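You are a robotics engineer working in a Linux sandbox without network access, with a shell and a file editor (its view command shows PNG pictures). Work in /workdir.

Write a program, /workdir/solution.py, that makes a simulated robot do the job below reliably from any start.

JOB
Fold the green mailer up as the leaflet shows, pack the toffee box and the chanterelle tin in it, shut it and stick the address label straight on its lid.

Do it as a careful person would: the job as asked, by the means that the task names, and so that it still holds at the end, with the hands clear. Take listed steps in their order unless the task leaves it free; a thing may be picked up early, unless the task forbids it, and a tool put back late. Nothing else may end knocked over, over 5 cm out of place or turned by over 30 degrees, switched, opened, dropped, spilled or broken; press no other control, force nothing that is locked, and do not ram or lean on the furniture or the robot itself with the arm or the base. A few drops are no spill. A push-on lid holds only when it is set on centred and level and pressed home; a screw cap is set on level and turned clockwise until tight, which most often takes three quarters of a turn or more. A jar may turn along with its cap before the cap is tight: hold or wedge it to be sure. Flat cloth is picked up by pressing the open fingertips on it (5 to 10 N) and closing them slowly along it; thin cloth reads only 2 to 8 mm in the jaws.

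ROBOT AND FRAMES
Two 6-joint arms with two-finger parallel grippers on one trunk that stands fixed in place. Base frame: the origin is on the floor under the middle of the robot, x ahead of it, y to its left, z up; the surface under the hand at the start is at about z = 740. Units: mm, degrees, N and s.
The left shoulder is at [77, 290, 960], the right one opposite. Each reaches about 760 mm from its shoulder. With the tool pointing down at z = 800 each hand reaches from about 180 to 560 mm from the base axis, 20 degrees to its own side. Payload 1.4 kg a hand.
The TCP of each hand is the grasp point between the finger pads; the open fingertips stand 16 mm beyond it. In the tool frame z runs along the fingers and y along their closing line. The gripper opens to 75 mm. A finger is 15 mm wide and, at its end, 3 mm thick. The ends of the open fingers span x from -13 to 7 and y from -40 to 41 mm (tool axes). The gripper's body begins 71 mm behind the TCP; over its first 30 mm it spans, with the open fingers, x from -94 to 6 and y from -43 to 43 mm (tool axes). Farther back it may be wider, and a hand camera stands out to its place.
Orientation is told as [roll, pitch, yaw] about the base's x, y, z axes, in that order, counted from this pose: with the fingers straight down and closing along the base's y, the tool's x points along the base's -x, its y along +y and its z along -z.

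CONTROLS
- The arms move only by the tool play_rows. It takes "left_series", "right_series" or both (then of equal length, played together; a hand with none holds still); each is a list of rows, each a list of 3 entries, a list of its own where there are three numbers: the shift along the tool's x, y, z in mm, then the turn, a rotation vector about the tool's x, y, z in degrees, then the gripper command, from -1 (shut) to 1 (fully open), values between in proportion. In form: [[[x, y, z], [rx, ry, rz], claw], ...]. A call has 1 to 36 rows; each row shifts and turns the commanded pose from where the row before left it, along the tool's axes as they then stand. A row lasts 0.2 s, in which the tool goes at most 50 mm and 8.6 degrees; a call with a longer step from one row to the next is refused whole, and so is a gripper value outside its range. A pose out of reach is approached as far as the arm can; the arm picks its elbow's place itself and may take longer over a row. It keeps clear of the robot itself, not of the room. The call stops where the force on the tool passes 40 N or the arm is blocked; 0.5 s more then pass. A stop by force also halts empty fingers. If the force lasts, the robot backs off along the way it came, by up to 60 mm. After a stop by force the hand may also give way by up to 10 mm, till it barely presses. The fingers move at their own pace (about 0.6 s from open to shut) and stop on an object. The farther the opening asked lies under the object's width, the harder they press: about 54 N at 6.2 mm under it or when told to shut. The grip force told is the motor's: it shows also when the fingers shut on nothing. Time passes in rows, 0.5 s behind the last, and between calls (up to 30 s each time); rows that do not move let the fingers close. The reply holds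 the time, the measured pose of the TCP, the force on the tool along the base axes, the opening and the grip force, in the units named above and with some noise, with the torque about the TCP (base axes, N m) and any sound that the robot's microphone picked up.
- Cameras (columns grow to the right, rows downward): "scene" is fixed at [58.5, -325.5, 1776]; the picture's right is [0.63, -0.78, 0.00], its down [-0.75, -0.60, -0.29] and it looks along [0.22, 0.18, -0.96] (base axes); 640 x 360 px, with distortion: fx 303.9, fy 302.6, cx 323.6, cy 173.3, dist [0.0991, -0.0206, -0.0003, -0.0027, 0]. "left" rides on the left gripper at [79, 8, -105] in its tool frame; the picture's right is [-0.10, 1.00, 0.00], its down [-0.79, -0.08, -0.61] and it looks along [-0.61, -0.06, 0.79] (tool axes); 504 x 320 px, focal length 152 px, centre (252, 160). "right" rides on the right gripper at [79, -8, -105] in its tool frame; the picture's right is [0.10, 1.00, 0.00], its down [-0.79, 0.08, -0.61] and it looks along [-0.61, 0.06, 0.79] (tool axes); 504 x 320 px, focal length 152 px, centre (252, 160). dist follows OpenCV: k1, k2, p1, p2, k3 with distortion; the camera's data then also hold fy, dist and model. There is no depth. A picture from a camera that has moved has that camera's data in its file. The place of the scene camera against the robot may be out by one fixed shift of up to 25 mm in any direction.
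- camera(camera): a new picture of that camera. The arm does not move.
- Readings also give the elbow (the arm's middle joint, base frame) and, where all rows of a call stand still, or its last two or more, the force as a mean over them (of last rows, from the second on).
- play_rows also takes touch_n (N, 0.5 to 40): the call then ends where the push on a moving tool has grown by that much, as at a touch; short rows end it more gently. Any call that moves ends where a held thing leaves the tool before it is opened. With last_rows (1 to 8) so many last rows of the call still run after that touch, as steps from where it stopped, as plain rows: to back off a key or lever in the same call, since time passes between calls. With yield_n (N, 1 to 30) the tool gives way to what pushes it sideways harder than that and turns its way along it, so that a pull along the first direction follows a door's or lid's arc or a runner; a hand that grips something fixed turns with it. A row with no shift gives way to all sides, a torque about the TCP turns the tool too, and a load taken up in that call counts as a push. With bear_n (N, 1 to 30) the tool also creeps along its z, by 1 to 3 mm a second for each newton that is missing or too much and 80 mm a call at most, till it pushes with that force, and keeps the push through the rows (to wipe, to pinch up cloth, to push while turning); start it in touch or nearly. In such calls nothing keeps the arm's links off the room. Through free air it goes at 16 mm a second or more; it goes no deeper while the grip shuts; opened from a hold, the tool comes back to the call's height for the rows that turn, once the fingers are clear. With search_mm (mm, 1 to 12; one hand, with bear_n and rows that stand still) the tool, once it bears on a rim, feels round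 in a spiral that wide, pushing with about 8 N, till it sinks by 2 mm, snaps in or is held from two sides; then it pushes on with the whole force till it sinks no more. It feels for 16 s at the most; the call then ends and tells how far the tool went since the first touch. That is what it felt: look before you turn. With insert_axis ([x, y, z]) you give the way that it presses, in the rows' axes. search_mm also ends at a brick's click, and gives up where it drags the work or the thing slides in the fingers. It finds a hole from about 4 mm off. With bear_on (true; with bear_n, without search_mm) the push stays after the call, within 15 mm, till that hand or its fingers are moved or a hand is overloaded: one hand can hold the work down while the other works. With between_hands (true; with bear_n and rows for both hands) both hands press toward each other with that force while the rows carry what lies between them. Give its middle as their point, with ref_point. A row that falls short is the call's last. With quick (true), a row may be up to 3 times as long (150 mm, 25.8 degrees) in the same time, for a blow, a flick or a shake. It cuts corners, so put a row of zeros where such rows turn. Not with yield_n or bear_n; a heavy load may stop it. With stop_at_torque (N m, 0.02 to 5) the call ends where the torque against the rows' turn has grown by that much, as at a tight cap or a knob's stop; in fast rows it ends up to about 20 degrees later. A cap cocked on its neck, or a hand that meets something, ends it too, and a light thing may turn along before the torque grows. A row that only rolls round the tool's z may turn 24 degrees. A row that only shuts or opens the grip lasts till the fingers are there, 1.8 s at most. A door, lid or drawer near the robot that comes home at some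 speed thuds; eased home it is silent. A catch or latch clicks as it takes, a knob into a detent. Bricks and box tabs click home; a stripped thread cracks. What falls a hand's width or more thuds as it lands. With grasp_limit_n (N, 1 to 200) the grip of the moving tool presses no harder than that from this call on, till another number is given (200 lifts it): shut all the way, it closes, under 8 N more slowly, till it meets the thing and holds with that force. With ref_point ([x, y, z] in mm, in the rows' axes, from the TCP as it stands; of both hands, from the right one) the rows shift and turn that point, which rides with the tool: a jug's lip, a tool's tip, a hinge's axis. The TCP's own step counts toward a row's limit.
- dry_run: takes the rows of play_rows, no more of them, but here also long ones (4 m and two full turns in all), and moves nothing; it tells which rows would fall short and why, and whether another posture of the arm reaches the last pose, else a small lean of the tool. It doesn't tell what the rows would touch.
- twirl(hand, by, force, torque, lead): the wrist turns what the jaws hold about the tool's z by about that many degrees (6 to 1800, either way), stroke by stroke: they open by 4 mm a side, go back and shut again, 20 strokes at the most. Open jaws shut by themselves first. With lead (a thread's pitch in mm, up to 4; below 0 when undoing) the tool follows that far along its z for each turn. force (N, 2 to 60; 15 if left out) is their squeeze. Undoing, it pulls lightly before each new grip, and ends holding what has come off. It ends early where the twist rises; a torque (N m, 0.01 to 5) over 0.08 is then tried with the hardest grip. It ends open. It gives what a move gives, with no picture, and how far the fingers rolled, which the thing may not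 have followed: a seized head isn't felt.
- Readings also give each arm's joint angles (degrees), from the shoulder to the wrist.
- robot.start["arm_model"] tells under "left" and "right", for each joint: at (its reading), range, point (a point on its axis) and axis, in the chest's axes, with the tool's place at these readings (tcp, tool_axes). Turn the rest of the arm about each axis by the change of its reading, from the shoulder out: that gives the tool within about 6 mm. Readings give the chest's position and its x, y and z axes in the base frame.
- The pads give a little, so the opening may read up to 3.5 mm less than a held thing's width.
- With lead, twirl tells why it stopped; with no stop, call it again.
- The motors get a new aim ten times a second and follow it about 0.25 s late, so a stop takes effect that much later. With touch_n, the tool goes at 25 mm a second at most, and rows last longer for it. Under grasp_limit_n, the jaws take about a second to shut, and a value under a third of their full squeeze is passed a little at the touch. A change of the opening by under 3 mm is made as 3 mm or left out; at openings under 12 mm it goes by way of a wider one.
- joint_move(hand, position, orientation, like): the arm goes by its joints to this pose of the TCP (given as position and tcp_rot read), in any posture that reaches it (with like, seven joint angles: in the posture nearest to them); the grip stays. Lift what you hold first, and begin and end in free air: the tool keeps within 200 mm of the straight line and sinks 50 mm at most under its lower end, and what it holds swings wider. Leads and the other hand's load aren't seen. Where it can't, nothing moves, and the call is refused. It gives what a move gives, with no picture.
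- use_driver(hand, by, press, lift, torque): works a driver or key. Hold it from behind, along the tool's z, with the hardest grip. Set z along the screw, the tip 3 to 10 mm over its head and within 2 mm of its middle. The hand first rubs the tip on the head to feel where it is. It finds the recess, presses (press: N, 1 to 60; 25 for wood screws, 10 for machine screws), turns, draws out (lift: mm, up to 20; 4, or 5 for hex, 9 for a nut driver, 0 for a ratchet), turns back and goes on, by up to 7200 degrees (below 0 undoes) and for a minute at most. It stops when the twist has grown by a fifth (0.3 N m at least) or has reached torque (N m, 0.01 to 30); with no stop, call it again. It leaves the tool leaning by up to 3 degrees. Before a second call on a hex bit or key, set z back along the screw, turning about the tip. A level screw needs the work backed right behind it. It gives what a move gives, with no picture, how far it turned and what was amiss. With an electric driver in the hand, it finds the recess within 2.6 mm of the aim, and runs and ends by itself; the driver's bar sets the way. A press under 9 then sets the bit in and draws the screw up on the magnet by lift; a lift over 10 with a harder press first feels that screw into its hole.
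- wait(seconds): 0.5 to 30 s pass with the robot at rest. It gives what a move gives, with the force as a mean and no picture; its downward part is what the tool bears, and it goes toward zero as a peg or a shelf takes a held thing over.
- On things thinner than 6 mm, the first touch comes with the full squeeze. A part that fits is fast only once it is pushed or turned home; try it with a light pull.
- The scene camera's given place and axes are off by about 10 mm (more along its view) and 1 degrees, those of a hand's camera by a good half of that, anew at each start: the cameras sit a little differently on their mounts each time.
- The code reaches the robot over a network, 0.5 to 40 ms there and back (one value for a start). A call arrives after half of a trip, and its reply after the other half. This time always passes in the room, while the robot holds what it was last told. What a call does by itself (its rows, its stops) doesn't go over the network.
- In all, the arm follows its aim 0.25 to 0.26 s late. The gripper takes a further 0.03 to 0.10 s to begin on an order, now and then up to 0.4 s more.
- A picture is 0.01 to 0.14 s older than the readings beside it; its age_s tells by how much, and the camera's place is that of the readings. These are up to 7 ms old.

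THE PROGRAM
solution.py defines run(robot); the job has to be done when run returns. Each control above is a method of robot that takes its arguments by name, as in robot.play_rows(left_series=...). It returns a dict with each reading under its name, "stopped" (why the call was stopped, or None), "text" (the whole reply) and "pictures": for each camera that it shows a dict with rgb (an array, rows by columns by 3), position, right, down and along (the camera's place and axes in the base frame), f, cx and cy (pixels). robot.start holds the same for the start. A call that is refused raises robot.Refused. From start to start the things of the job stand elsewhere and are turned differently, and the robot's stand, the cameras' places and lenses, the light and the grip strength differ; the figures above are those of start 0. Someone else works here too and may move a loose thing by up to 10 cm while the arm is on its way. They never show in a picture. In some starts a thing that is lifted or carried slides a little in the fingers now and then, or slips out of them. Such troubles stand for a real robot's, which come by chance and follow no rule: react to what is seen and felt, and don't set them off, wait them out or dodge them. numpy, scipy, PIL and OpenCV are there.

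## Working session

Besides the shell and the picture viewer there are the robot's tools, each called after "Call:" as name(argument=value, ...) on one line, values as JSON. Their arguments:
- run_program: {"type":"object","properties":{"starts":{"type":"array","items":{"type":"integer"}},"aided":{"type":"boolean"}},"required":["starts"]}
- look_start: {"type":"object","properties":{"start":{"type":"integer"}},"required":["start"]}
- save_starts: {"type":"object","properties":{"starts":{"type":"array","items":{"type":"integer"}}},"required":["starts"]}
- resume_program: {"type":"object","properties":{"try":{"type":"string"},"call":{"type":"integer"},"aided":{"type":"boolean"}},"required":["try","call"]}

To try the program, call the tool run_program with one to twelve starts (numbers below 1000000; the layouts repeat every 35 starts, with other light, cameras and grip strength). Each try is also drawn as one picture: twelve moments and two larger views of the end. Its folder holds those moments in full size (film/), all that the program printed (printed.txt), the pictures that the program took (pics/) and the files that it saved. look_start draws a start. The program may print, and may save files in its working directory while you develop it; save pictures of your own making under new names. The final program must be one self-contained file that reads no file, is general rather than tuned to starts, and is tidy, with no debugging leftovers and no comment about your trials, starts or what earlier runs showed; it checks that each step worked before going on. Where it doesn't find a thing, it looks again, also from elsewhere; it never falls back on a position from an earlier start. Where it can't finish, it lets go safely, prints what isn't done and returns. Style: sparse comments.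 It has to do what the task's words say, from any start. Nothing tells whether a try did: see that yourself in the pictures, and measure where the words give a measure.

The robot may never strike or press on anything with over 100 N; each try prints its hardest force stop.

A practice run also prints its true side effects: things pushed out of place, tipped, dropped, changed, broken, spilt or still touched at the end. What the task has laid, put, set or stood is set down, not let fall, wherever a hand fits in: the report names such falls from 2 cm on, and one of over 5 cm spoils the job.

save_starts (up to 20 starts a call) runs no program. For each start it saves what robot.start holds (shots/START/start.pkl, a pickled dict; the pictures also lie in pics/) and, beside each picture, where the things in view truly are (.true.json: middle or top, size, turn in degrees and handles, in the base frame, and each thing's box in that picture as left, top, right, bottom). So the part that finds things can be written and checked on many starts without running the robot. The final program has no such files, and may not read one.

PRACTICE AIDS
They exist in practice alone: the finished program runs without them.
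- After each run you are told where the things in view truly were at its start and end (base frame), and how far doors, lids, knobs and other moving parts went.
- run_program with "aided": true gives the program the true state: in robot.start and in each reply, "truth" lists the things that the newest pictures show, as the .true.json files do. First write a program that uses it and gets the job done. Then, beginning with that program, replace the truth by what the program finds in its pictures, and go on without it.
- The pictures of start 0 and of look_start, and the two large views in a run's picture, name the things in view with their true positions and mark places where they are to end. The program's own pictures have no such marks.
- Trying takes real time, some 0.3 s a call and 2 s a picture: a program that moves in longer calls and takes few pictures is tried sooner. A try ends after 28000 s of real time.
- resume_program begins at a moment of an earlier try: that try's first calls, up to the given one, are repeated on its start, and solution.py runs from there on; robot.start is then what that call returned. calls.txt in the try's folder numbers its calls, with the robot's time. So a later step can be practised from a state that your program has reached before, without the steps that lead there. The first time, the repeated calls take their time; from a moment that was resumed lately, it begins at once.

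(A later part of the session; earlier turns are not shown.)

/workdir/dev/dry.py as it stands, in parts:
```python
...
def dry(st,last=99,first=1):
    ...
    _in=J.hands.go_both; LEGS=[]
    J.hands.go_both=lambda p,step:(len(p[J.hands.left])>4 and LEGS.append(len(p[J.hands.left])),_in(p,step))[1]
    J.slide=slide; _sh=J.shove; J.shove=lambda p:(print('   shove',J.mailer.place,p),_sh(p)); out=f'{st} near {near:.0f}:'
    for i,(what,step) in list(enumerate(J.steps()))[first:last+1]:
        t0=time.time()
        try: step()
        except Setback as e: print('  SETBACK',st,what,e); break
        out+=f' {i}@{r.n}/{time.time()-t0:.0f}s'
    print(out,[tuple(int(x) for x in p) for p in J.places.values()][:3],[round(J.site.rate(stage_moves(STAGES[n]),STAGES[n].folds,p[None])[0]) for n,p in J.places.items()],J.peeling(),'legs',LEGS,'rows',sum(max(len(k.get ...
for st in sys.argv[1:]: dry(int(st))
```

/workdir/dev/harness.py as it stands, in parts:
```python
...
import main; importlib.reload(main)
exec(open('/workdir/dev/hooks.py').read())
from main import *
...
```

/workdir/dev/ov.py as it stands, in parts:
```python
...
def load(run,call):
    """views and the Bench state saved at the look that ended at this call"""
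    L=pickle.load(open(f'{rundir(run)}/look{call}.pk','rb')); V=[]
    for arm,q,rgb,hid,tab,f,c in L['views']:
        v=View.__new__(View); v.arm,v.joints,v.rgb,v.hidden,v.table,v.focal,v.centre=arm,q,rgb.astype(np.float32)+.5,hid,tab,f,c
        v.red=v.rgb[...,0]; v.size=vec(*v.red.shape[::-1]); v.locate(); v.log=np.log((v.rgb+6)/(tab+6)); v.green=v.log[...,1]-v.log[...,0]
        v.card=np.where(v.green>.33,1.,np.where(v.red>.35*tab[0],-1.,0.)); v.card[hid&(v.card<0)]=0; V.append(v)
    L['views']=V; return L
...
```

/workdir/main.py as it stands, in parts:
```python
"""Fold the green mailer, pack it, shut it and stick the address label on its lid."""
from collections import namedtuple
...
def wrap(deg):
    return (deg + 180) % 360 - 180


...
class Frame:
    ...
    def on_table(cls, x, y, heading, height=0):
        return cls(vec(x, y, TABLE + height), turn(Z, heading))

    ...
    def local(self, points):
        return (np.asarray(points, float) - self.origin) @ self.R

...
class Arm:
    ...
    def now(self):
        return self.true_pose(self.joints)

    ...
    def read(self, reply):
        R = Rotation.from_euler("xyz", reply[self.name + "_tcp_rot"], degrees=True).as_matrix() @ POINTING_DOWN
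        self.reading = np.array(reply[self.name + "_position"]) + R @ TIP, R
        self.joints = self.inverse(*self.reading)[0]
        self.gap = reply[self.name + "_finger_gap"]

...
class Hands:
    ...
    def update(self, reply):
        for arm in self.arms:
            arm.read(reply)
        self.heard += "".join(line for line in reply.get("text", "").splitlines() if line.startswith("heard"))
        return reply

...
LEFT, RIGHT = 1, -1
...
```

```bash
cd /workdir; sed -n 1,224p src/c_moves.py
```

```text
# --------------------------------------------------------------- the moves
# Told for the left hand, in the mailer's frame unless another is given.

LEFT, RIGHT = 1, -1
LOCAL = Frame(np.zeros(3), np.eye(3))
SIDEWAYS = LOCAL.sub((0, 30, 0), Z, -90)


class Stroke:
    """One piece of handwork: through the air to hover, then enter, work and leave."""

    def __init__(self, side, hover, enter, work=(), leave=(), frame=LOCAL, step=12):
        self.side, self.step = side, step
        self.hover, self.enter, self.work, self.leave = (frame.put(p, side) for p in (hover, enter, work, leave))
        self.poses = self.hover + self.enter + self.work + self.leave


def level(y, z, lean, push=0, down=0, pitch=0):
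    return pose((0, y, z), pitch, lean, force=(0, -push, -down))


def behind(hinge, angle, radius, lean, force=0, pitch=0):
    """The finger behind a wall that stands at this angle, pushing it on."""
    return level(hinge + radius * cos(angle) + 4 * sin(angle), radius * sin(angle) - 4 * cos(angle), lean,
                 force * sin(angle), -force * cos(angle), pitch)


def hold_down(side, y, lean):
    return Stroke(side, [level(y, 70, lean)], [level(y, 25, lean)],
                  [level(y, 8, lean), level(y, 3, lean, 0, 5), level(y, 3, lean, 0, 12), level(y, 3, lean, 2, 22)],
                  [level(y, 3, lean), level(y + 5, 85, lean)], SIDEWAYS, 8)


def nudge(side, hinge, length):
    """Lifts a flat flap by friction on its edge, so that it keeps a gap for a finger."""
    def lifting(angle, push):
        return level(hinge + 2 + length * cos(angle), 2 + length * sin(angle), min(-12, -2 - angle), push)

    edge = hinge + length
    return Stroke(side, [level(edge + 19, 60, -5)],
                  [level(edge + 18, 25, -12), level(edge + 9, 6, -12), level(edge + 9, 0, -12, 0, 12)],
                  [level(edge + 8, 0, -12, 0, 4), level(edge + 2, 0, -12, 3, 4), level(edge + 2, 0, -12, 12, 4)]
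                  + [lifting(angle, 12) for angle in np.linspace(0, 27, 8)[1:]],
                  [lifting(18, 6.6), lifting(9, 3.3), lifting(4, 0), level(edge + 18, 15, -12)], SIDEWAYS)


FRONT_HOLD, FRONT_NUDGE = hold_down(LEFT, 18, 45), nudge(RIGHT, HALF_DEPTH, WALL)
FRONT_RAISE = Stroke(
    RIGHT, [level(135, 40, 35)], [level(135, 15, 35), level(124.5, 2, 35), level(112.5, 2, 35)],
    [behind(HALF_DEPTH, angle, 52, 35, 4) for angle in (20, 40, 60, 80, 100, 120, 135, 146)],
    [behind(HALF_DEPTH, *spec) for spec in ((120, 52, 35, 2), (95, 52, 35), (70, 55, 35))] + [level(106, 95, 20)],
    SIDEWAYS, 15)
TUCK_HOLD, TUCK_NUDGE = hold_down(RIGHT, -170, 45), nudge(LEFT, TUCK_HINGE, TUCK)
BACK_HOLD = hold_down(RIGHT, 19, 19)
BACK_RAISE = Stroke(
    LEFT, [level(297, 40, 35)], [level(297, 15, 35), level(286.5, 2, 35), level(270.5, 2, 35)],
    [behind(HALF_DEPTH, *spec) for spec in (
        (15, 210, 35, 1), (30, 205, 45, 1), (45, 200, 60, 1), (60, 185, 63, 1), (72, 130, 63, 2), (78, 80, 58, 3),
        (85, 50, 55, 5), (100, 50, 53, 6))], [], SIDEWAYS, 15)


def crease_back(depth):
    """Presses the leaning back wall on down, so far that it springs back to upright."""
    pressing = zip((112, 124, 135, 145, 153, depth - 3, depth, depth, depth), (7, 9, 11, 13, 15, 17, 18, 18, 18))
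    return Stroke(LEFT, [], [], [behind(HALF_DEPTH, angle, 50, 50, force) for angle, force in pressing],
                  [behind(HALF_DEPTH, *spec) for spec in ((140, 50, 50, 6), (120, 50, 50, 2), (95, 50, 52), (70, 50, 58))]
                  + [level(147, 35, 55), level(235, 60, 40), level(260, 130, 15)], SIDEWAYS, 8)


def pinch_front(side, lean):
    def at(x, z, gap, down=0):
        return pose((x, 45 + (z - 29) * sin(lean), z), 0, lean, 90, gap, (0, 0, -down))
    return Stroke(side, [at(-62, 95, 36)], [at(-60, 29, 36)], [at(-60, 29, 0), at(-HALF_DEPTH, 29, 0, 8)],
                  [at(-HALF_DEPTH, 29, 36), at(-60, 105, 36)], step=15)


LEFT_PINCH, RIGHT_PINCH = pinch_front(LEFT, 15), pinch_front(RIGHT, 40)


def fold_ear(side, end, angle=0):
    """end: 1 for the back ear, -1 for the front one; angle: how it stands."""
    def at(angle, force=0, radius=38):
        return pose((end * (HALF_DEPTH - radius * sin(angle - 10)), 90 + radius * cos(angle - 10), 13),
                    np.interp(angle, [45, 120], [15, 30]) if end > 0 else 30, np.interp(angle, [-40, 20], [52, 45]),
                    force=(-end * force * cos(angle), -force * sin(angle), 0))

    first = min(angle, 0) - 22
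    outside = at(first - 3, 0, 60)
    return Stroke(side, [pose((outside.p[0], 175, 45), 25, 50)], [outside, at(first)],
                  [at(a, 2) for a in np.linspace(first + 15, 142, 12)],
                  [at(110, 1), at(90, 0, 42), at(70, 0, 52), at(90)._replace(p=vec(0, 150, 50))], step=15)


def level_ear(back):
    """Draws the back wall upright by its left ear, which would else stand in the side wall's way."""
    def at(angle, gap, z=40, down=0):
        return LOCAL.sub((HALF_DEPTH, 0, 0), Y, 90 - angle).put([pose((-36, 91, z), 33, gap=gap, force=(0, 0, -down))])[0]
    return Stroke(LEFT, [at(back, 45, 100)], [at(back, 45), at(back, 0)], [at(92, 0, down=2)],
                  [at(92, 30), at(88, 30, 100)], step=10)


def slip_under(side):
    return Stroke(side, [level(245, 45, 42, pitch=10)], [level(238, 6, 42, pitch=10), level(199, 5, 42, pitch=10)])


def astride(z, gap, down=0, pitch=50):
    """Astride a side wall; at full pitch the palm meets its ridge when the fingertips are 12 mm high."""
    return pose((34, RIDGE, z), pitch, gap=gap, force=(0, 0, -down))


def roll_wall(side):
    """Raises the outer wall and rolls the inner one over it with the open jaws, slowly and near the ridge."""
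    def rolling(angle, lean, gap=74, radius=42, force=3):
        at = min(angle / 2, 32), 89 - radius * sin(angle) + 5 * cos(angle), WALL + radius * cos(angle) + 5 * sin(angle)
        return pose(at, 30, lean, 0, gap, (0, -force * cos(angle), -force * sin(angle)), finger=-1)

    return Stroke(
        side, [],
        [behind(HALF_WIDTH, angle, 105, lean, force, pitch) for angle, pitch, lean, force in (
            (15, 10, 42, 1), (30, 10, 42, 1), (45, 15, 50, 1), (60, 20, 50, 1), (75, 25, 45, 1), (90, 30, 35, 2))]
        + [rolling(*spec) for spec in ((0, 35, 15), (5, 33, 30), (10, 30, 45), (15, 27, 60), (20, 24), (30, 20))],
        [rolling(angle, lean, 74, radius, force) for angle, lean, radius, force in (
            (45, 15, 36, 3), (60, 10, 28, 4), (75, 5, 24, 5), (90, 0, 23, 6), (105, 0, 24, 7), (115, 0, 30, 5), (115, 0, 40, 3))]
        + [astride(32, 74, 2, 33), astride(26, 74, 2, 38), astride(24, 55, 2, 44), astride(20, 40, 2, 45),
           astride(14, 23, 0, 45), astride(14, 0, 0, 45)],
        [astride(20, 40), shifted(astride(90, 40, pitch=35), -25 * X)], step=8)


def pinch_side(side):
    def at(x, z, gap, lean=0, down=0):
        return pose((x, RIDGE, z), 30, lean, 0, gap, (0, 0, -down))
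    return Stroke(side, [at(-10, 90, 45)], [at(0, 30, 45)], [at(0, 30, 0), at(0, 30, 0, -3, 6)],
                  [at(0, 30, 45), at(-10, 95, 45)], step=15)


SIDE_HOLD = pinch_side(LEFT)


def pick_up(tilt, gap):
    """In a frame whose y runs along the thing."""
    def at(z, gap):
        return pose((0, 0, z), 0, tilt, 90, gap)
    return Stroke(LEFT, [at(95, gap)], [at(35, gap), at(8, gap)], [at(8, 0)], [at(110, 0)])


def lay_in(tilt, height, gap):
    def at(x, y, z, gap=0, down=0):
        return pose((x, y, z), 0, tilt, 90, gap, (0, 0, -down))
    return Stroke(LEFT, [at(-10, 220, 110)], [at(-5, 0, 95)], [at(0, 0, height + 20), at(0, 0, height + 8, down=2)],
                  [at(0, 0, height + 8, gap), at(0, 0, 100, gap)])


def lid_frame(angle):
    """z runs up the lid, x out of its top; angle 0 is upright, 90 shut."""
    return LOCAL.sub((HALF_DEPTH, 0, 62.5), Y, -angle)


LID_WORK = 15


def at_lid_side(x, y, z, gap=0, force=(0, 0, 0), finger=0):
    return pose((x, y, z), 0, 66, 90, gap, force, finger)


def grab_lid(angle):
    """Takes the lid by its side and swings it from this angle to where its flaps are folded."""
    lid = lid_frame(angle)
    swing = zip(np.linspace(angle, LID_WORK, 8), [0] + [2] * 6 + [8])
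    return Stroke(RIGHT, lid.put([pose((10, 150, 60), 15, 60, 90, 70)]),
                  lid.put([pose((10, 110, 50), 8, 64, 90, 70), at_lid_side(8, 68, 42, 70), at_lid_side(0, 68, 42, 30),
                           at_lid_side(0, 68, 42)]),
                  [lid_frame(a).put([at_lid_side(0, 68, 42, force=(0, 0, -down))])[0] for a, down in swing],
                  lid_frame(LID_WORK).put([at_lid_side(0, 68, 42, 40), at_lid_side(0, 165, 80, 40)]), step=15)


def curling(angle, radius, force):
    """Inner finger's place across and beyond a lid flap's hinge, its push, and the opening that clears the lid."""
    force *= np.interp(angle, [-10, 15, 100, 130], [0, 1, 1, 0.7])
    return (4 * cos(angle) - radius * sin(angle), radius * cos(angle) + 4 * sin(angle),
            -force * cos(angle), -force * sin(angle), 60 if angle <= 90 else min(60, radius * sin(angle) + 22))


def fold_tuck():
    """The flap is left short of a right angle: its spring against the front wall keeps the lid shut."""
    def at(angle, radius=40, force=7.5):
        x, z, fx, fz, gap = curling(angle, radius, force)
        return pose((x, 20, LID_DEPTH + z), 5, 12, 90, gap, (fx, 0, fz), finger=-1)

    return Stroke(LEFT, [pose((30, 30, 180), 5, 12, 90, 60, finger=-1)], [at(-30)], [at(angle) for angle in np.linspace(-15, 120, 10)],
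                  [at(95, 40, 2), at(70, 40, 0), at(40, 50, 0), pose((0, 60, 180), 5, 12, 90, 60, finger=-1)],
                  lid_frame(LID_WORK), 10)


def fold_wing(side):
    def at(angle, radius, force):
        x, y, fx, fy, gap = curling(angle, radius, force)
        return at_lid_side(x, LID_HALF_WIDTH + y, 46, gap, (fx, fy, 0), finger=-1)

    return Stroke(side, [at_lid_side(40, 165, 70, 50, finger=-1)], [at_lid_side(38, 118, 46, 50, finger=-1), at(-15, 40, 0)],
                  [at(angle, np.interp(angle, [75, 135], [40, 30]), 4.5) for angle in (5, 15, 25, 35, 48, 62, 78, 95, 115, 135)]
                  + [at_lid_side(-6, 60, 46, 24), at_lid_side(-1.5, 57, 46)],
                  [at(150, 25, 0), at(120, 25, 0), at(90, 25, 0), pose((-25, 150, 70), 10, 60, 90, 50, finger=-1)],
                  lid_frame(LID_WORK), 10)


def behind_box(out, y, z, down=0):
    return pose((HALF_DEPTH + 6.5 + out, y, z), -8, 45, force=(0, 0, -down))


BACKSTOP = Stroke(LEFT, [behind_box(25, 120, 100)], [behind_box(18, 20, 14), behind_box(-4, 20, 8)],
                  [behind_box(-4, 20, 0, 5), behind_box(-4, 20, 0, 12)],
                  [behind_box(0, 20, 4), behind_box(18, 20, 16), behind_box(25, 120, 100)], step=8)


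def tuck_in(lid, tuck):
    """The front finger draws the lid down by its flap and bends that past the front wall; the rear one takes over."""
    def at(lid, tuck, slack, force=(0, 0, 0), above=0):
        flap, pitch = lid_frame(lid).sub((0, 0, LID_DEPTH), Y, -tuck), max(lid + tuck / 2 - 90, 5)
        gap = (33 * sin(tuck) + 3) / cos(lid - pitch) + slack
        return pose(flap.world((2.5 + above, -12, 33)), pitch, 27, 90, gap, flap.R @ force, finger=-1)

    drawing = [at(angle, 86, 14, (-3.5, 0, 0.5)) for angle in np.arange(lid + 3, 45, 7)]
    first = max(lid, 45)
    return Stroke(RIGHT, [at(lid, tuck, 20, above=40)], [at(lid, tuck, 20, above=10)] + drawing,
```

```bash
cd /workdir; cat > /tmp/t60.py <<'E'
import sys; sys.path.insert(0,'/workdir')
import main; from main import *
exec(open('/workdir/dev/hooks.py').read())
d=sys.argv[1]; a,b=map(int,sys.argv[2:4])
job,n,tr=pickle.load(open(d+'/step0.pk','rb'))
st,lg=pickle.load(open(d+'/rec.pk','rb')); T={}
for i,(name,kw,r) in enumerate(lg[:b]):
    T.update({t['name'].replace('green mailer ',''):t for t in r.get('truth',[])})
    if i+1<a: continue
    if 'left_position' not in r or name=='camera': print(i+1,name); continue
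    m=T['green mailer']; M=Frame.on_table(*m['centre'][:2],m['yaw']+90); out=''
    for arm in job.hands.arms:
        arm.read(r); out+=f" {arm.name[0]} {M.local(arm.now.p).round()} F{np.round(r.get(arm.name+'_contact_force',[0]))}"
    print(i+1,out,m['centre'],m['yaw'],[T[k]['now'] for k in sys.argv[4:]])
E
python3 /tmp/t60.py runs/108_start140 116 146 'back wall' lid; echo; python3 /tmp/t60.py runs/103_start126 126 137 'back wall' lid; grep -n "places\|'front wall'" runs/108_start140/log.txt | cut -c1-600; ls runs/108_start140/film
```

```text
116  l [301.  34.  13.] F[ 2. -2. -1.] r [-15.  37.  69.] F[ 4.  2. -2.] [369.0, -55.0, 742.0] 7.0 [-0.0, 0.0]
117 camera
118 camera
119  l [301.  34.  13.] F[ 1. -1. -1.] r [-21.  37.  -2.] F[-1. -2. 18.] [369.0, -55.0, 741.0] 7.0 [-0.0, 0.0]
120  l [302.  35.  38.] F[ 3.  0. -1.] r [-21.  37.  -2.] F[-1. -3. 18.] [369.0, -55.0, 741.0] 7.0 [-0.0, 0.0]
121 camera
122  l [50. 38. 58.] F[-3.  3.  5.] r [-21.  37.  -2.] F[-1. -1. 17.] [369.0, -55.0, 741.0] 7.0 [96.3, 17.7]
123  l [39. 38. 55.] F[-2.  4.  6.] r [-21.  37.  -2.] F[-0.  0. 17.] [369.0, -55.0, 741.0] 7.0 [107.1, 4.2]
124  l [42. 36. 34.] F[-3.  9.  4.] r [-21.  37.  -2.] F[ 0. -2. 16.] [369.0, -55.0, 741.0] 7.0 [110.7, -0.6]
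125  l [35. 38. 28.] F[-2. 11.  6.] r [-21.  37.  -2.] F[-1. -1. 16.] [369.0, -55.0, 741.0] 7.0 [124.7, -19.4]
126  l [30. 38. 24.] F[-4. 13.  9.] r [-20.  38.  -1.] F[ 0. -2. 16.] [369.0, -56.0, 741.0] 7.0 [135.4, -33.1]
127  l [35. 38. 26.] F[2. 3. 4.] r [-10.  37.   1.] F[ 1. -2.  2.] [369.0, -65.0, 741.0] 9.0 [127.4, -24.0]
128  l [35. 38. 26.] F[2. 3. 5.] r [-9. 37.  1.] F[ 1. -2.  3.] [369.0, -66.0, 741.0] 9.0 [126.8, -23.5]
129  l [79. 34. 79.] F[ 3. -2. -2.] r [-9. 37.  1.] F[ 0. -0.  2.] [369.0, -66.0, 741.0] 9.0 [80.7, -10.6]
130  l [79. 34. 79.] F[ 1. -2. -2.] r [-9. 37.  1.] F[ 1. -1.  3.] [369.0, -66.0, 741.0] 9.0 [80.7, -10.6]
131  l [80. 34. 79.] F[ 1. -0. -2.] r [-27.  38.  69.] F[ 0.  0. -2.] [369.0, -67.0, 741.0] 9.0 [80.1, -10.6]
132  l [271.  45. 170.] F[-1.  2. -2.] r [13. 34. 69.] F[-0.  1. -1.] [371.0, -107.0, 741.0] 8.0 [63.8, -9.1]
133  l [271.  44. 170.] F[-1.  1. -1.] r [-144.  100.  168.] F[4. 2. 1.] [371.0, -107.0, 741.0] 8.0 [63.8, -9.1]
134 camera
135 camera
136  l [271.  44. 170.] F[ 0. -0. -0.] r [-271.  115.  170.] F[-2.  0. -0.] [371.0, -107.0, 741.0] 8.0 [63.8, -9.1]
137  l [269.  46. 170.] F[ 2.  0. -0.] r [-271.  114.  170.] F[ 1. -1.  1.] [371.0, -107.0, 741.0] 8.0 [63.8, -9.1]
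138  l [276.  47. 243.] F[-1. -0. -2.] r [-271.  114.  170.] F[ 0. -0.  1.] [371.0, -107.0, 741.0] 8.0 [63.8, -9.1]
139  l [276.  47. 243.] F[ 0. -0. -2.] r [-271.  114.  171.] F[-2.  1. -0.] [371.0, -107.0, 741.0] 8.0 [63.8, -9.1]
140  l [276.  46. 243.] F[-0. -1. -0.] r [-278.  115.  244.] F[2. 0. 0.] [371.0, -107.0, 741.0] 8.0 [63.8, -9.1]
141  l [214.  48. 170.] F[0. 0. 2.] r [-278.  115.  244.] F[ 1. -0. -0.] [371.0, -107.0, 741.0] 8.0 [63.8, -9.1]
142  l [214.  48. 170.] F[1. 0. 1.] r [-201.  106.  170.] F[-3.  1. -1.] [371.0, -107.0, 741.0] 8.0 [63.8, -9.1]
143 camera
144 camera
145  l [214.  48. 170.] F[1. 0. 1.] r [-270.  114.  171.] F[-2.  0. -2.] [371.0, -107.0, 741.0] 8.0 [63.8, -9.1]

126 camera
127  l [303.  53.  16.] F[ 1.  0. -0.] r [-21.  57.  -2.] F[ 0. -1. 20.] [383.0, 72.0, 741.0] 1.0 [-0.0, 0.0]
128  l [304.  54.  41.] F[-2. -3.  1.] r [-21.  58.  -2.] F[ 0. -2. 19.] [383.0, 72.0, 741.0] 1.0 [-0.0, 0.0]
129 camera
130  l [49. 54. 58.] F[0. 3. 1.] r [-21.  58.  -2.] F[ 1.  0. 18.] [383.0, 72.0, 741.0] 1.0 [98.2, 6.3]
131  l [40. 54. 56.] F[1. 6. 4.] r [-21.  58.  -2.] F[-1. -1. 19.] [383.0, 72.0, 741.0] 1.0 [106.8, -4.9]
132  l [41. 54. 36.] F[-1.  8.  5.] r [-21.  58.  -2.] F[ 0. -0. 18.] [383.0, 72.0, 741.0] 1.0 [112.4, -12.1]
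133  l [35. 55. 30.] F[ 1. 12.  6.] r [-20.  58.  -2.] F[ 0. -0. 18.] [383.0, 71.0, 741.0] 1.0 [124.5, -28.4]
134  l [28. 55. 25.] F[ 2. 14.  9.] r [-21.  58.  -3.] F[-1. -2. 19.] [383.0, 71.0, 741.0] 1.0 [136.6, -44.8]
135  l [35. 54. 28.] F[1. 3. 5.] r [-9. 58.  1.] F[2. 0. 3.] [383.0, 62.0, 741.0] 3.0 [128.9, -36.5]
136  l [35. 54. 28.] F[2. 3. 5.] r [-9. 58.  1.] F[ 2. -0.  2.] [383.0, 62.0, 741.0] 3.0 [128.8, -36.4]
137  l [79. 54. 79.] F[ 0.  0. -2.] r [-9. 58.  1.] F[ 1. -1.  4.] [383.0, 62.0, 741.0] 3.0 [85.3, -16.4]
3:{'front wall': array([362., -50., 100.]), 'back wall': array([362., -50.,  95.]), 'right ears': array([398., -65.,   5.]), 'left side': array([362., -95., -15.]), 'right side': array([386., -50.,  20.]), 'packing': array([386., -50.,  -5.]), 'flaps': array([386., -35.,  -5.]), 'shutting': array([386., -35.,   0.]), 'nudging': array([362., -65.,  90.])} label [ 263.5 -416.2  -23.9] {'toffee box': array([471.7, 174. ,  26.6]), 'chanterelle tin': array([361.2, 325.5,   1.5])} err [-5.3 -0.  -0.4]
00_0s.png
01_11s.png
02_59s.png
03_70s.png
04_92s.png
05_107s.png
06_130s.png
07_149s.png
08_185s.png
09_205s.png
10_244s.png
11_270s.png
```

View /workdir/runs/108_start140/film.png

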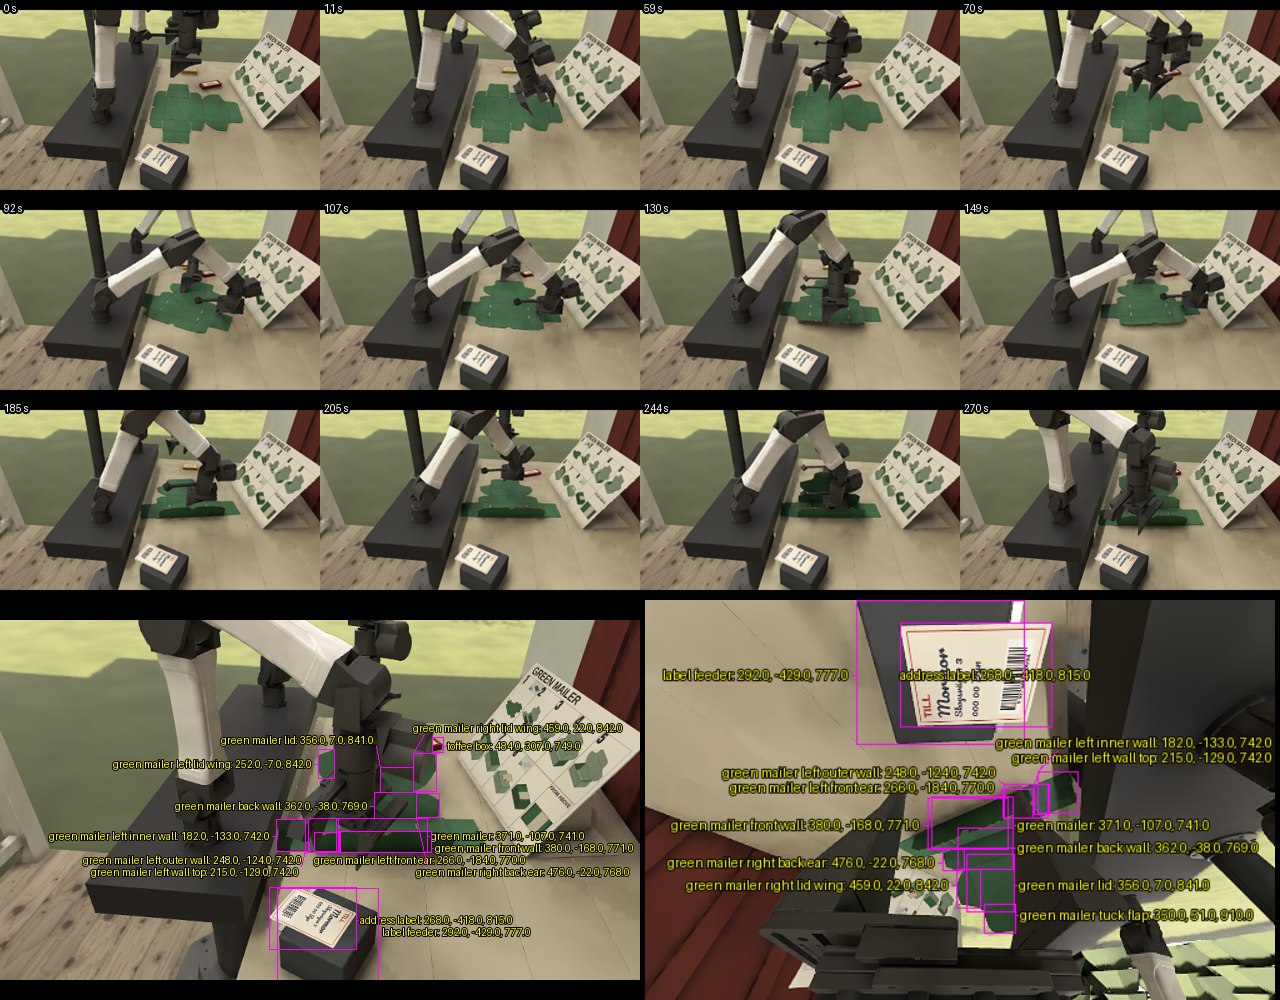

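```bash
cd /workdir; for s in 141 161 127 128 133; do n=$(sed -n '/== 3/,/## 3/p' runs/108_start$s/log.txt | grep 'F \[ *-\?[0-9]*\. *-6\. *-1\.\]' | head -1 | sed 's/ \[\([0-9]*\)\].*/\1/'); echo $s $n; python3 /tmp/t60.py runs/108_start$s $((n+3)) $((n+10)) 'back wall' lid; done; grep -h "force on the tool" runs/10[0-8]_*/log.txt | cut -c1-100; grep -l "force on the tool" runs/10[0-8]_*/log.txt
```

```text
141 90
93  l [31. 47. 35.] F[6. 7. 5.] r [-16.  46.  -1.] F[ 0. -1. 18.] [397.0, -74.0, 741.0] -2.0 [129.1, -28.2]
94  l [26. 47. 29.] F[ 1. 12. 12.] r [-16.  46.  -1.] F[ 1. -1. 19.] [397.0, -74.0, 741.0] -2.0 [137.1, -38.8]
95  l [23. 48. 24.] F[ 0. 18. 18.] r [-16.  46.  -1.] F[ 0. -1. 16.] [397.0, -74.0, 741.0] -2.0 [143.9, -47.2]
96  l [20. 49. 20.] F[ 4. 20. 24.] r [-17.  46.  -1.] F[ 0. -2. 18.] [397.0, -74.0, 741.0] -2.0 [150.0, -54.4]
97  l [17. 48. 14.] F[ 1. 17. 21.] r [-17.  46.  -1.] F[-0. -2. 18.] [397.0, -74.0, 741.0] -2.0 [159.8, -64.9]
98  l [17. 48. 14.] F[-0. 18. 19.] r [-17.  46.  -1.] F[ 0. -2. 18.] [397.0, -74.0, 741.0] -2.0 [160.4, -65.4]
99  l [16. 48. 15.] F[ 2. 16. 16.] r [-17.  46.  -1.] F[ 2. -2. 19.] [397.0, -74.0, 741.0] -2.0 [160.4, -65.4]
100  l [17. 48. 15.] F[ 2. 14. 16.] r [-16.  46.  -1.] F[ 0. -3. 19.] [397.0, -75.0, 741.0] -2.0 [160.4, -65.4]
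161 135
138  l [39. 55. 30.] F[ 1. 12.  7.] r [-18.  56.  -3.] F[ 2. -1. 16.] [390.0, 60.0, 741.0] 1.0 [121.7, -24.6]
139  l [32. 55. 25.] F[ 1. 14. 10.] r [-19.  56.  -3.] F[ 2. -1. 16.] [390.0, 60.0, 741.0] 1.0 [134.8, -42.6]
140  l [29. 56. 22.] F[-3. 16. 14.] r [-19.  57.  -3.] F[ 2. -2. 17.] [390.0, 59.0, 741.0] 1.0 [139.1, -48.2]
141  l [29. 56. 20.] F[-1. 17. 18.] r [-16.  57.  -3.] F[-1. -4. 17.] [390.0, 54.0, 741.0] 2.0 [143.2, -54.5]
142  l [27. 56. 18.] F[ 3. 20. 19.] r [-16.  57.  -3.] F[ 0. -4. 17.] [390.0, 54.0, 741.0] 2.0 [146.0, -58.1]
143  l [27. 56. 18.] F[-4. 17. 17.] r [-16.  57.  -3.] F[-1. -4. 18.] [390.0, 54.0, 741.0] 2.0 [147.5, -60.0]
144  l [27. 55. 18.] F[-2. 19. 19.] r [-16.  57.  -3.] F[ 1. -4. 19.] [390.0, 54.0, 741.0] 2.0 [147.5, -60.1]
145  l [27. 55. 18.] F[-1. 16. 16.] r [-15.  57.  -3.] F[ 3. -3. 19.] [390.0, 53.0, 741.0] 2.0 [148.3, -61.1]
127 98
101  l [21. 40. 41.] F[2. 4. 9.] r [-15.  44.   0.] F[ 0. -2. 19.] [382.0, -94.0, 741.0] 1.0 [136.1, -36.0]
102  l [17. 41. 35.] F[ 1.  7. 17.] r [-15.  44.   0.] F[ 1. -2. 20.] [382.0, -94.0, 741.0] 1.0 [142.6, -44.5]
103  l [14. 43. 29.] F[ 3. 10. 20.] r [-15.  44.  -0.] F[-0. -2. 19.] [382.0, -94.0, 741.0] 1.0 [148.3, -51.5]
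104  l [10. 43. 20.] F[ 1.  4. 18.] r [-15.  44.  -0.] F[ 0. -4. 18.] [382.0, -94.0, 741.0] 1.0 [159.8, -67.3]
105  l [10. 43. 18.] F[ 1.  4. 20.] r [-15.  44.  -0.] F[ 2. -3. 20.] [382.0, -94.0, 741.0] 1.0 [160.5, -68.2]
106  l [10. 43. 18.] F[ 2.  4. 20.] r [-15.  44.  -0.] F[ 1. -3. 19.] [382.0, -94.0, 741.0] 1.0 [160.5, -68.3]
107  l [11. 43. 18.] F[ 3.  1. 17.] r [-15.  44.   0.] F[ 1. -4. 19.] [382.0, -94.0, 741.0] 1.0 [160.5, -68.2]
108  l [11. 43. 18.] F[ 3.  2. 17.] r [-15.  44.  -0.] F[-0. -2. 19.] [382.0, -94.0, 741.0] 1.0 [160.5, -68.2]
128 99
102  l [35. 31. 34.] F[-1. 10.  8.] r [-9. 29. -0.] F[-0. -1. 12.] [362.0, -68.0, 741.0] -3.0 [132.2, -35.5]
103  l [31. 31. 29.] F[-1. 14. 12.] r [-9. 29. -1.] F[-1. -1. 13.] [362.0, -69.0, 741.0] -3.0 [139.6, -45.4]
104  l [28. 31. 25.] F[ 0. 15. 18.] r [-9. 29. -1.] F[-1. -1. 13.] [362.0, -69.0, 741.0] -3.0 [145.0, -52.2]
105  l [26. 32. 20.] F[ 2. 18. 21.] r [-9. 29. -1.] F[-1. -1. 13.] [362.0, -69.0, 741.0] -3.0 [150.9, -58.9]
106  l [23. 31. 14.] F[ 1. 16. 19.] r [-9. 29. -1.] F[-1. -2. 13.] [362.0, -69.0, 741.0] -3.0 [160.1, -68.5]
107  l [23. 31. 15.] F[ 1. 15. 17.] r [-9. 29. -1.] F[-1. -3. 14.] [362.0, -69.0, 741.0] -3.0 [160.3, -68.8]
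108  l [23. 31. 15.] F[ 1. 12. 12.] r [-9. 29. -1.] F[-1. -2. 14.] [362.0, -69.0, 741.0] -3.0 [160.2, -68.6]
109  l [23. 31. 15.] F[ 1. 11. 13.] r [-8. 29. -1.] F[-0. -3. 14.] [362.0, -70.0, 741.0] -3.0 [160.1, -68.6]
133 91
94  l [23. 25. 35.] F[-5. 11.  8.] r [-23.  25.  -0.] F[ 0. -2. 20.] [379.0, -64.0, 741.0] 2.0 [127.7, -25.0]
95  l [18. 24. 29.] F[-5. 13. 12.] r [-23.  25.  -0.] F[-0. -2. 20.] [379.0, -64.0, 741.0] 2.0 [136.8, -37.1]
96  l [14. 25. 24.] F[-1. 17. 17.] r [-23.  25.  -0.] F[-0. -2. 20.] [379.0, -64.0, 741.0] 2.0 [143.7, -45.8]
97  l [12. 25. 21.] F[-2. 20. 22.] r [-23.  25.  -0.] F[-0. -4. 20.] [379.0, -64.0, 741.0] 2.0 [149.6, -52.8]
98  l [ 9. 25. 16.] F[-1. 15. 17.] r [-23.  25.  -0.] F[ 0. -3. 18.] [379.0, -64.0, 741.0] 2.0 [156.9, -62.7]
99  l [ 9. 25. 15.] F[-2. 15. 16.] r [-23.  25.  -0.] F[-1. -4. 20.] [379.0, -64.0, 741.0] 2.0 [159.1, -65.5]
100  l [ 9. 25. 15.] F[-1. 14. 15.] r [-23.  25.  -0.] F[ 1. -5. 20.] [379.0, -64.0, 741.0] 2.0 [159.3, -65.7]
101  l [ 9. 24. 15.] F[-2. 13. 14.] r [-23.  26.  -0.] F[-0. -5. 20.] [379.0, -64.0, 741.0] 3.0 [159.4, -65.9]
  > 216 ['stopped in row 8 (left hand): the force on the tool passed its limit at 43 N (the readings
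  > 51 ['stopped in row 36 (left hand): the force on the tool passed its limit at 40 N (the readings
  > 204 ['stopped in row 5 (left hand): the force on the tool passed its limit at 42 N (the readings
  > 185 ['stopped in row 5 (left hand): the force on the tool passed its limit at 42 N (the readings
  > 209 ['stopped in row 9 (left hand): the force on the tool passed its limit at 42 N (the readings
  > 196 ['stopped in row 1 (right hand): the force on the tool passed its limit at 41 N (the reading
  > 352 ['stopped in row 20 (right hand): the force on the tool passed its limit at 45 N (the readin
  > 367 ['stopped in row 20 (right hand): the force on the tool passed its limit at 54 N (the readin
  > 382 ['stopped in row 20 (right hand): the force on the tool passed its limit at 56 N (the readin
  > 135 ['stopped in row 1 (right hand): the force on the tool passed its limit at 40 N (the reading
  > 127 ['stopped in row 2 (right hand): the force on the tool passed its limit at 40 N (the reading
runs/100_start50/log.txt
runs/100_start69/log.txt
runs/101_start66/log.txt
runs/102_start56/log.txt
runs/102_start59/log.txt
runs/103_start105/log.txt
runs/103_start126/log.txt
runs/108_start140/log.txt
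```

```bash
cd /workdir; sed -n '/== 9/,/## 9/p' runs/108_start135/log.txt | cut -c1-200; sed -n '/== 9/,/## 9/p' runs/103_start126/log.txt | cut -c1-200; grep -l "slipped out" runs/*/log.txt; sed -n '/== 12/,/## 12/p' runs/108_start141/log.txt | grep -v " off " | cut -c1-160; cat > /tmp/t61.py <<'E'
import sys; sys.path.insert(0,'/workdir')
import main; from main import *
exec(open('/workdir/dev/hooks.py').read())
d=sys.argv[1]; a,b=map(int,sys.argv[2:4])
job,n,tr=pickle.load(open(d+'/step0.pk','rb'))
st,lg=pickle.load(open(d+'/rec.pk','rb')); T={}
for i,(name,kw,r) in enumerate(lg[:b]):
    T.update({t['name'].replace('green mailer ',''):t for t in r.get('truth',[])})
    if i+1<a: continue
    if 'left_position' not in r or name=='camera': print(i+1,name); continue
    m=T['green mailer']; M=Frame.on_table(*m['centre'][:2],m['yaw']+90); arm=job.arms[LEFT]; arm.read(r); g=T[sys.argv[4]]
    print(i+1,r['clock'],len(kw.get('left_series',[])),M.local(arm.now.p).round(),arm.gap,r['left_grasp_force'],M.local(g['centre']).round(),wrap(g['yaw']-M.heading))
E
python3 /tmp/t61.py runs/108_start135 222 242 'chanterelle tin'
```

```text
== 9 pack the chanterelle tin
 [224] good cha True [314. 337.  34.] err [-11.   0.] 0
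 [231] look True [381.  22.   2.] d [-1.  0.  0.] err [-9.  3.  1.] [(229, 0.67), (89, 0.31)] fr91/89 ba87/89 li-34/-36 tu13/9 lfe84/90 rfe84/90 lbe85/90 rbe81/90 lo88/90 ro90/90
  > 232 ['stopped in row 16 (left hand): the held thing left the tool; the commanded pose is now the measured one']
!! [233] Setback: the chanterelle tin slipped out.
 [241] look True [381.  25.   1.] d [-0.  2. -1.] err [-9.  6.  0.] [(263, 0.63), (262, 0.63), (123, 0.32), (130, 0.32)] fr94/89 ba84/89 li-30/-36 tu13/9 lfe83/90 rfe84/90 lbe84/90 rbe77/90 lo88/90 ro
## 9 ok @243 59s [390.  19.   1.] fr89 ba89 li-36 tu9 lfe90 lbe90 lo90 lr91 li88 rfe90 rbe90 ro90 rr92 ri87  tof[-4. -1. 12.]90 cha[-10.  65.  57.]-90
== 9 pack the chanterelle tin
 [287] good cha True [253. 454.  52.] err [-23.   1.] 0
  > 291 ['stopped in row 5 (left hand): the held thing left the tool; the commanded pose is now the measured one']
!! [292] Setback: the chanterelle tin slipped out.
 [300] look True [396.  37.   2.] d [-1.  1.  1.] err [-20.   1.   0.] [(277, 0.77), (279, 0.76), (271, 0.76), (278, 0.76)] fr91/89 ba86/89 li-34/-38 tu10/8 lfe82/90 rfe83/90 lbe79/90 rbe79/90 lo90/90
 [304] good cha True [254. 451.  46.] err [-23.   1.] 0
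 [312] look True [395.  38.   3.] d [-1.  0.  1.] err [-21.   2.   1.] [(157, 0.61), (41, 0.25)] fr91/89 ba86/89 li-35/-38 tu14/8 lfe82/90 rfe82/90 lbe78/90 rbe78/90 lo90/90 ro89/90
 [314] l  off [-0.2 -1.7  0.4] F [ 0.  0. -2.] felt [ 5. -4. -0.] gap 51.4
 [315] l  off [-0.4 -1.7 -0.2] F [ 0.  0. -2.] felt [ 1. -0.  0.] gap 62.4
## 9 ok @318 83s [416.  36.   2.] fr89 ba89 li-38 tu8 lfe90 lbe90 lo90 lr91 li88 rfe90 rbe90 ro90 rr93 ri87  tof[ 0.  4. 12.]89 cha[ 0.  1. 30.]-89
runs/099_start38/log.txt
runs/103_start126/log.txt
runs/108_start135/log.txt
== 12 stick the label on
 [321] label True [ 239. -358.  -15.] err [-1.  5.] 1.8 (15, 90, np.float64(-20.76259744083626))
 [335] label True [ 239. -363.  -12.] err [-4.  4.] 1.7 (15, 90, np.float64(-21.560821818889167))
 [337] label True [ 241. -362.  -13.] err [-2.  5.] 1.3 (15, 90, np.float64(-19.33585631434039))
 [349] label True [ 245. -364.  -10.] err [-0.  6.] 2.0 (15, 90, np.float64(-19.357426648914497))
 [351] label True [ 244. -364.  -10.] err [-1.  6.] 2.2 (15, 90, np.float64(-19.342105383033186))
 [363] label True [ 248. -368.   -7.] err [-1.  6.] 2.0 (15, 90, np.float64(-19.377421647466917))
 [365] label True [ 247. -368.   -7.] err [-2.  6.] 2.0 (15, 90, np.float64(-19.364116755221403))
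 [381] label True [ 253. -375.   -3.] err [-4.  4.] 1.3 (15, 90, np.float64(-17.113044767671965))
 [383] label True [ 255. -373.   -2.] err [-2.  6.] 1.6 (15, 90, np.float64(-14.888061627212778))
 [396] label True [ 263. -377.    3.] err [-1.  7.] 1.7 (15, -90, np.float64(-4.684132676074064))
 [399] label True [ 260. -384.    2.] err [-4.  0.] 1.5 (15, -90, np.float64(-6.516614272025846))
 [413] label True [ 266. -380.   -2.] err [-4. -1.] 1.6 (15, 90, np.float64(-7.471696181083663))
 [418] label True [ 266. -375.   -2.] err [-4.  4.] 2.4 (15, 90, np.float64(-7.171377016710424))
 [431] label True [ 269. -377.    0.] err [-4.  4.] 2.4 (15, 90, np.float64(-5.91815284270875))
 [433] label True [ 268. -380.   -0.] err [-5.  1.] 1.8 (15, 90, np.float64(-6.305183293732046))
 [447] label True [ 274. -377.   -4.] err [-4.  0.] 1.6 (15, 90, np.float64(-1.858424634917668))
 [450] look True [381. -23.   1.] d [ 1.  2. -1.] err [-12.   6.   1.] [(251, 0.87)] fr92/89 ba90/91 li90/92 tu90/88 lfe84/90 rfe82/90 lbe85/90 rbe83/90 lo90/90
 [453] label True [ 274. -378.   -5.] err [-4. -1.] 1.3 (15, 90, np.float64(-1.8709671257593516))
  whiteness 1.0
!! [458] Setback: the label stayed on its feeder.
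 [466] look True [379. -24.   1.] d [-1. -1.  1.] err [-15.   5.   1.] [(369, 0.72), (366, 0.72)] fr93/89 ba92/91 li88/92 tu87/88 lfe84/90 rfe83/90 lbe84/90 rbe
 [469] look True [380. -23.   1.] d [ 0.  1. -0.] err [-14.   6.   1.] [(400, 0.82)] fr93/89 ba91/91 li90/92 tu86/88 lfe84/90 rfe82/90 lbe82/90 rbe82/90 lo92/90
 [472] label True [ 274. -378.   -5.] err [-4. -1.] 1.3 (15, 90, np.float64(-1.8680678782799056))
  whiteness 0.12
 [479] look True [381. -21.   2.] d [1. 2. 1.] err [-13.   8.   2.] [(187, 0.62), (188, 0.62)] fr93/90 ba94/91 li97/92 tu86/88 lfe84/90 rfe81/90 lbe82/90 rbe80/
## 12 ok @482 458s [394. -29.   0.] fr90 ba91 li92 tu88 lfe90 lbe90 lw103 lo90 lr90 li89 rfe90 rbe90 rw98 ro90 rr91 ri89 label [  3. -13.  62.] 1.0 [799.0, 805.
222 camera
223 498.0 22 [-71. 322.  96.] 75.1 0.0 [-59. 319.   9.] 33.0
224 camera
225 500.8 10 [-70. 321.   9.] 75.1 0.1 [-59. 319.   9.] 33.0
226 502.9 1 [-70. 321.   8.] 51.1 17.3 [-59. 320.   9.] 33.0
227 504.4 0 [-70. 321.   8.] 51.1 17.4 [-59. 320.   9.] 33.0
228 506.7 9 [-71. 321. 109.] 51.1 17.5 [-62. 318. 110.] 33.0
229 513.2 30 [-20. 224. 110.] 51.1 17.3 [-12. 222. 111.] -89.0
230 camera
231 camera
232 518.9 20 [-16.  55.  99.] 16.3 0.1 [-10.  65.  57.] -90.0
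233 520.4 5 [-15.   3.  95.] 0.4 0.1 [-10.  65.  57.] -90.0
234 521.1 1 [-16.   3.  95.] 0.4 0.1 [-10.  65.  57.] -90.0
235 522.6 5 [-16.  19. 166.] 0.4 0.0 [-10.  65.  57.] -90.0
236 523.4 0 [-16.  18. 167.] 0.4 0.0 [-10.  65.  57.] -90.0
237 524.9 0 [-16.  18. 167.] 0.4 0.1 [-10.  65.  57.] -90.0
238 526.8 7 [-76. 213. 168.] 74.7 0.0 [-10.  65.  57.] -90.0
239 528.0 0 [-76. 214. 168.] 74.7 0.0 [-10.  65.  57.] -90.0
240 camera
241 camera
242 531.1 7 [-15.   7.  99.] 61.8 0.2 [-10.  65.  57.] -90.0
```

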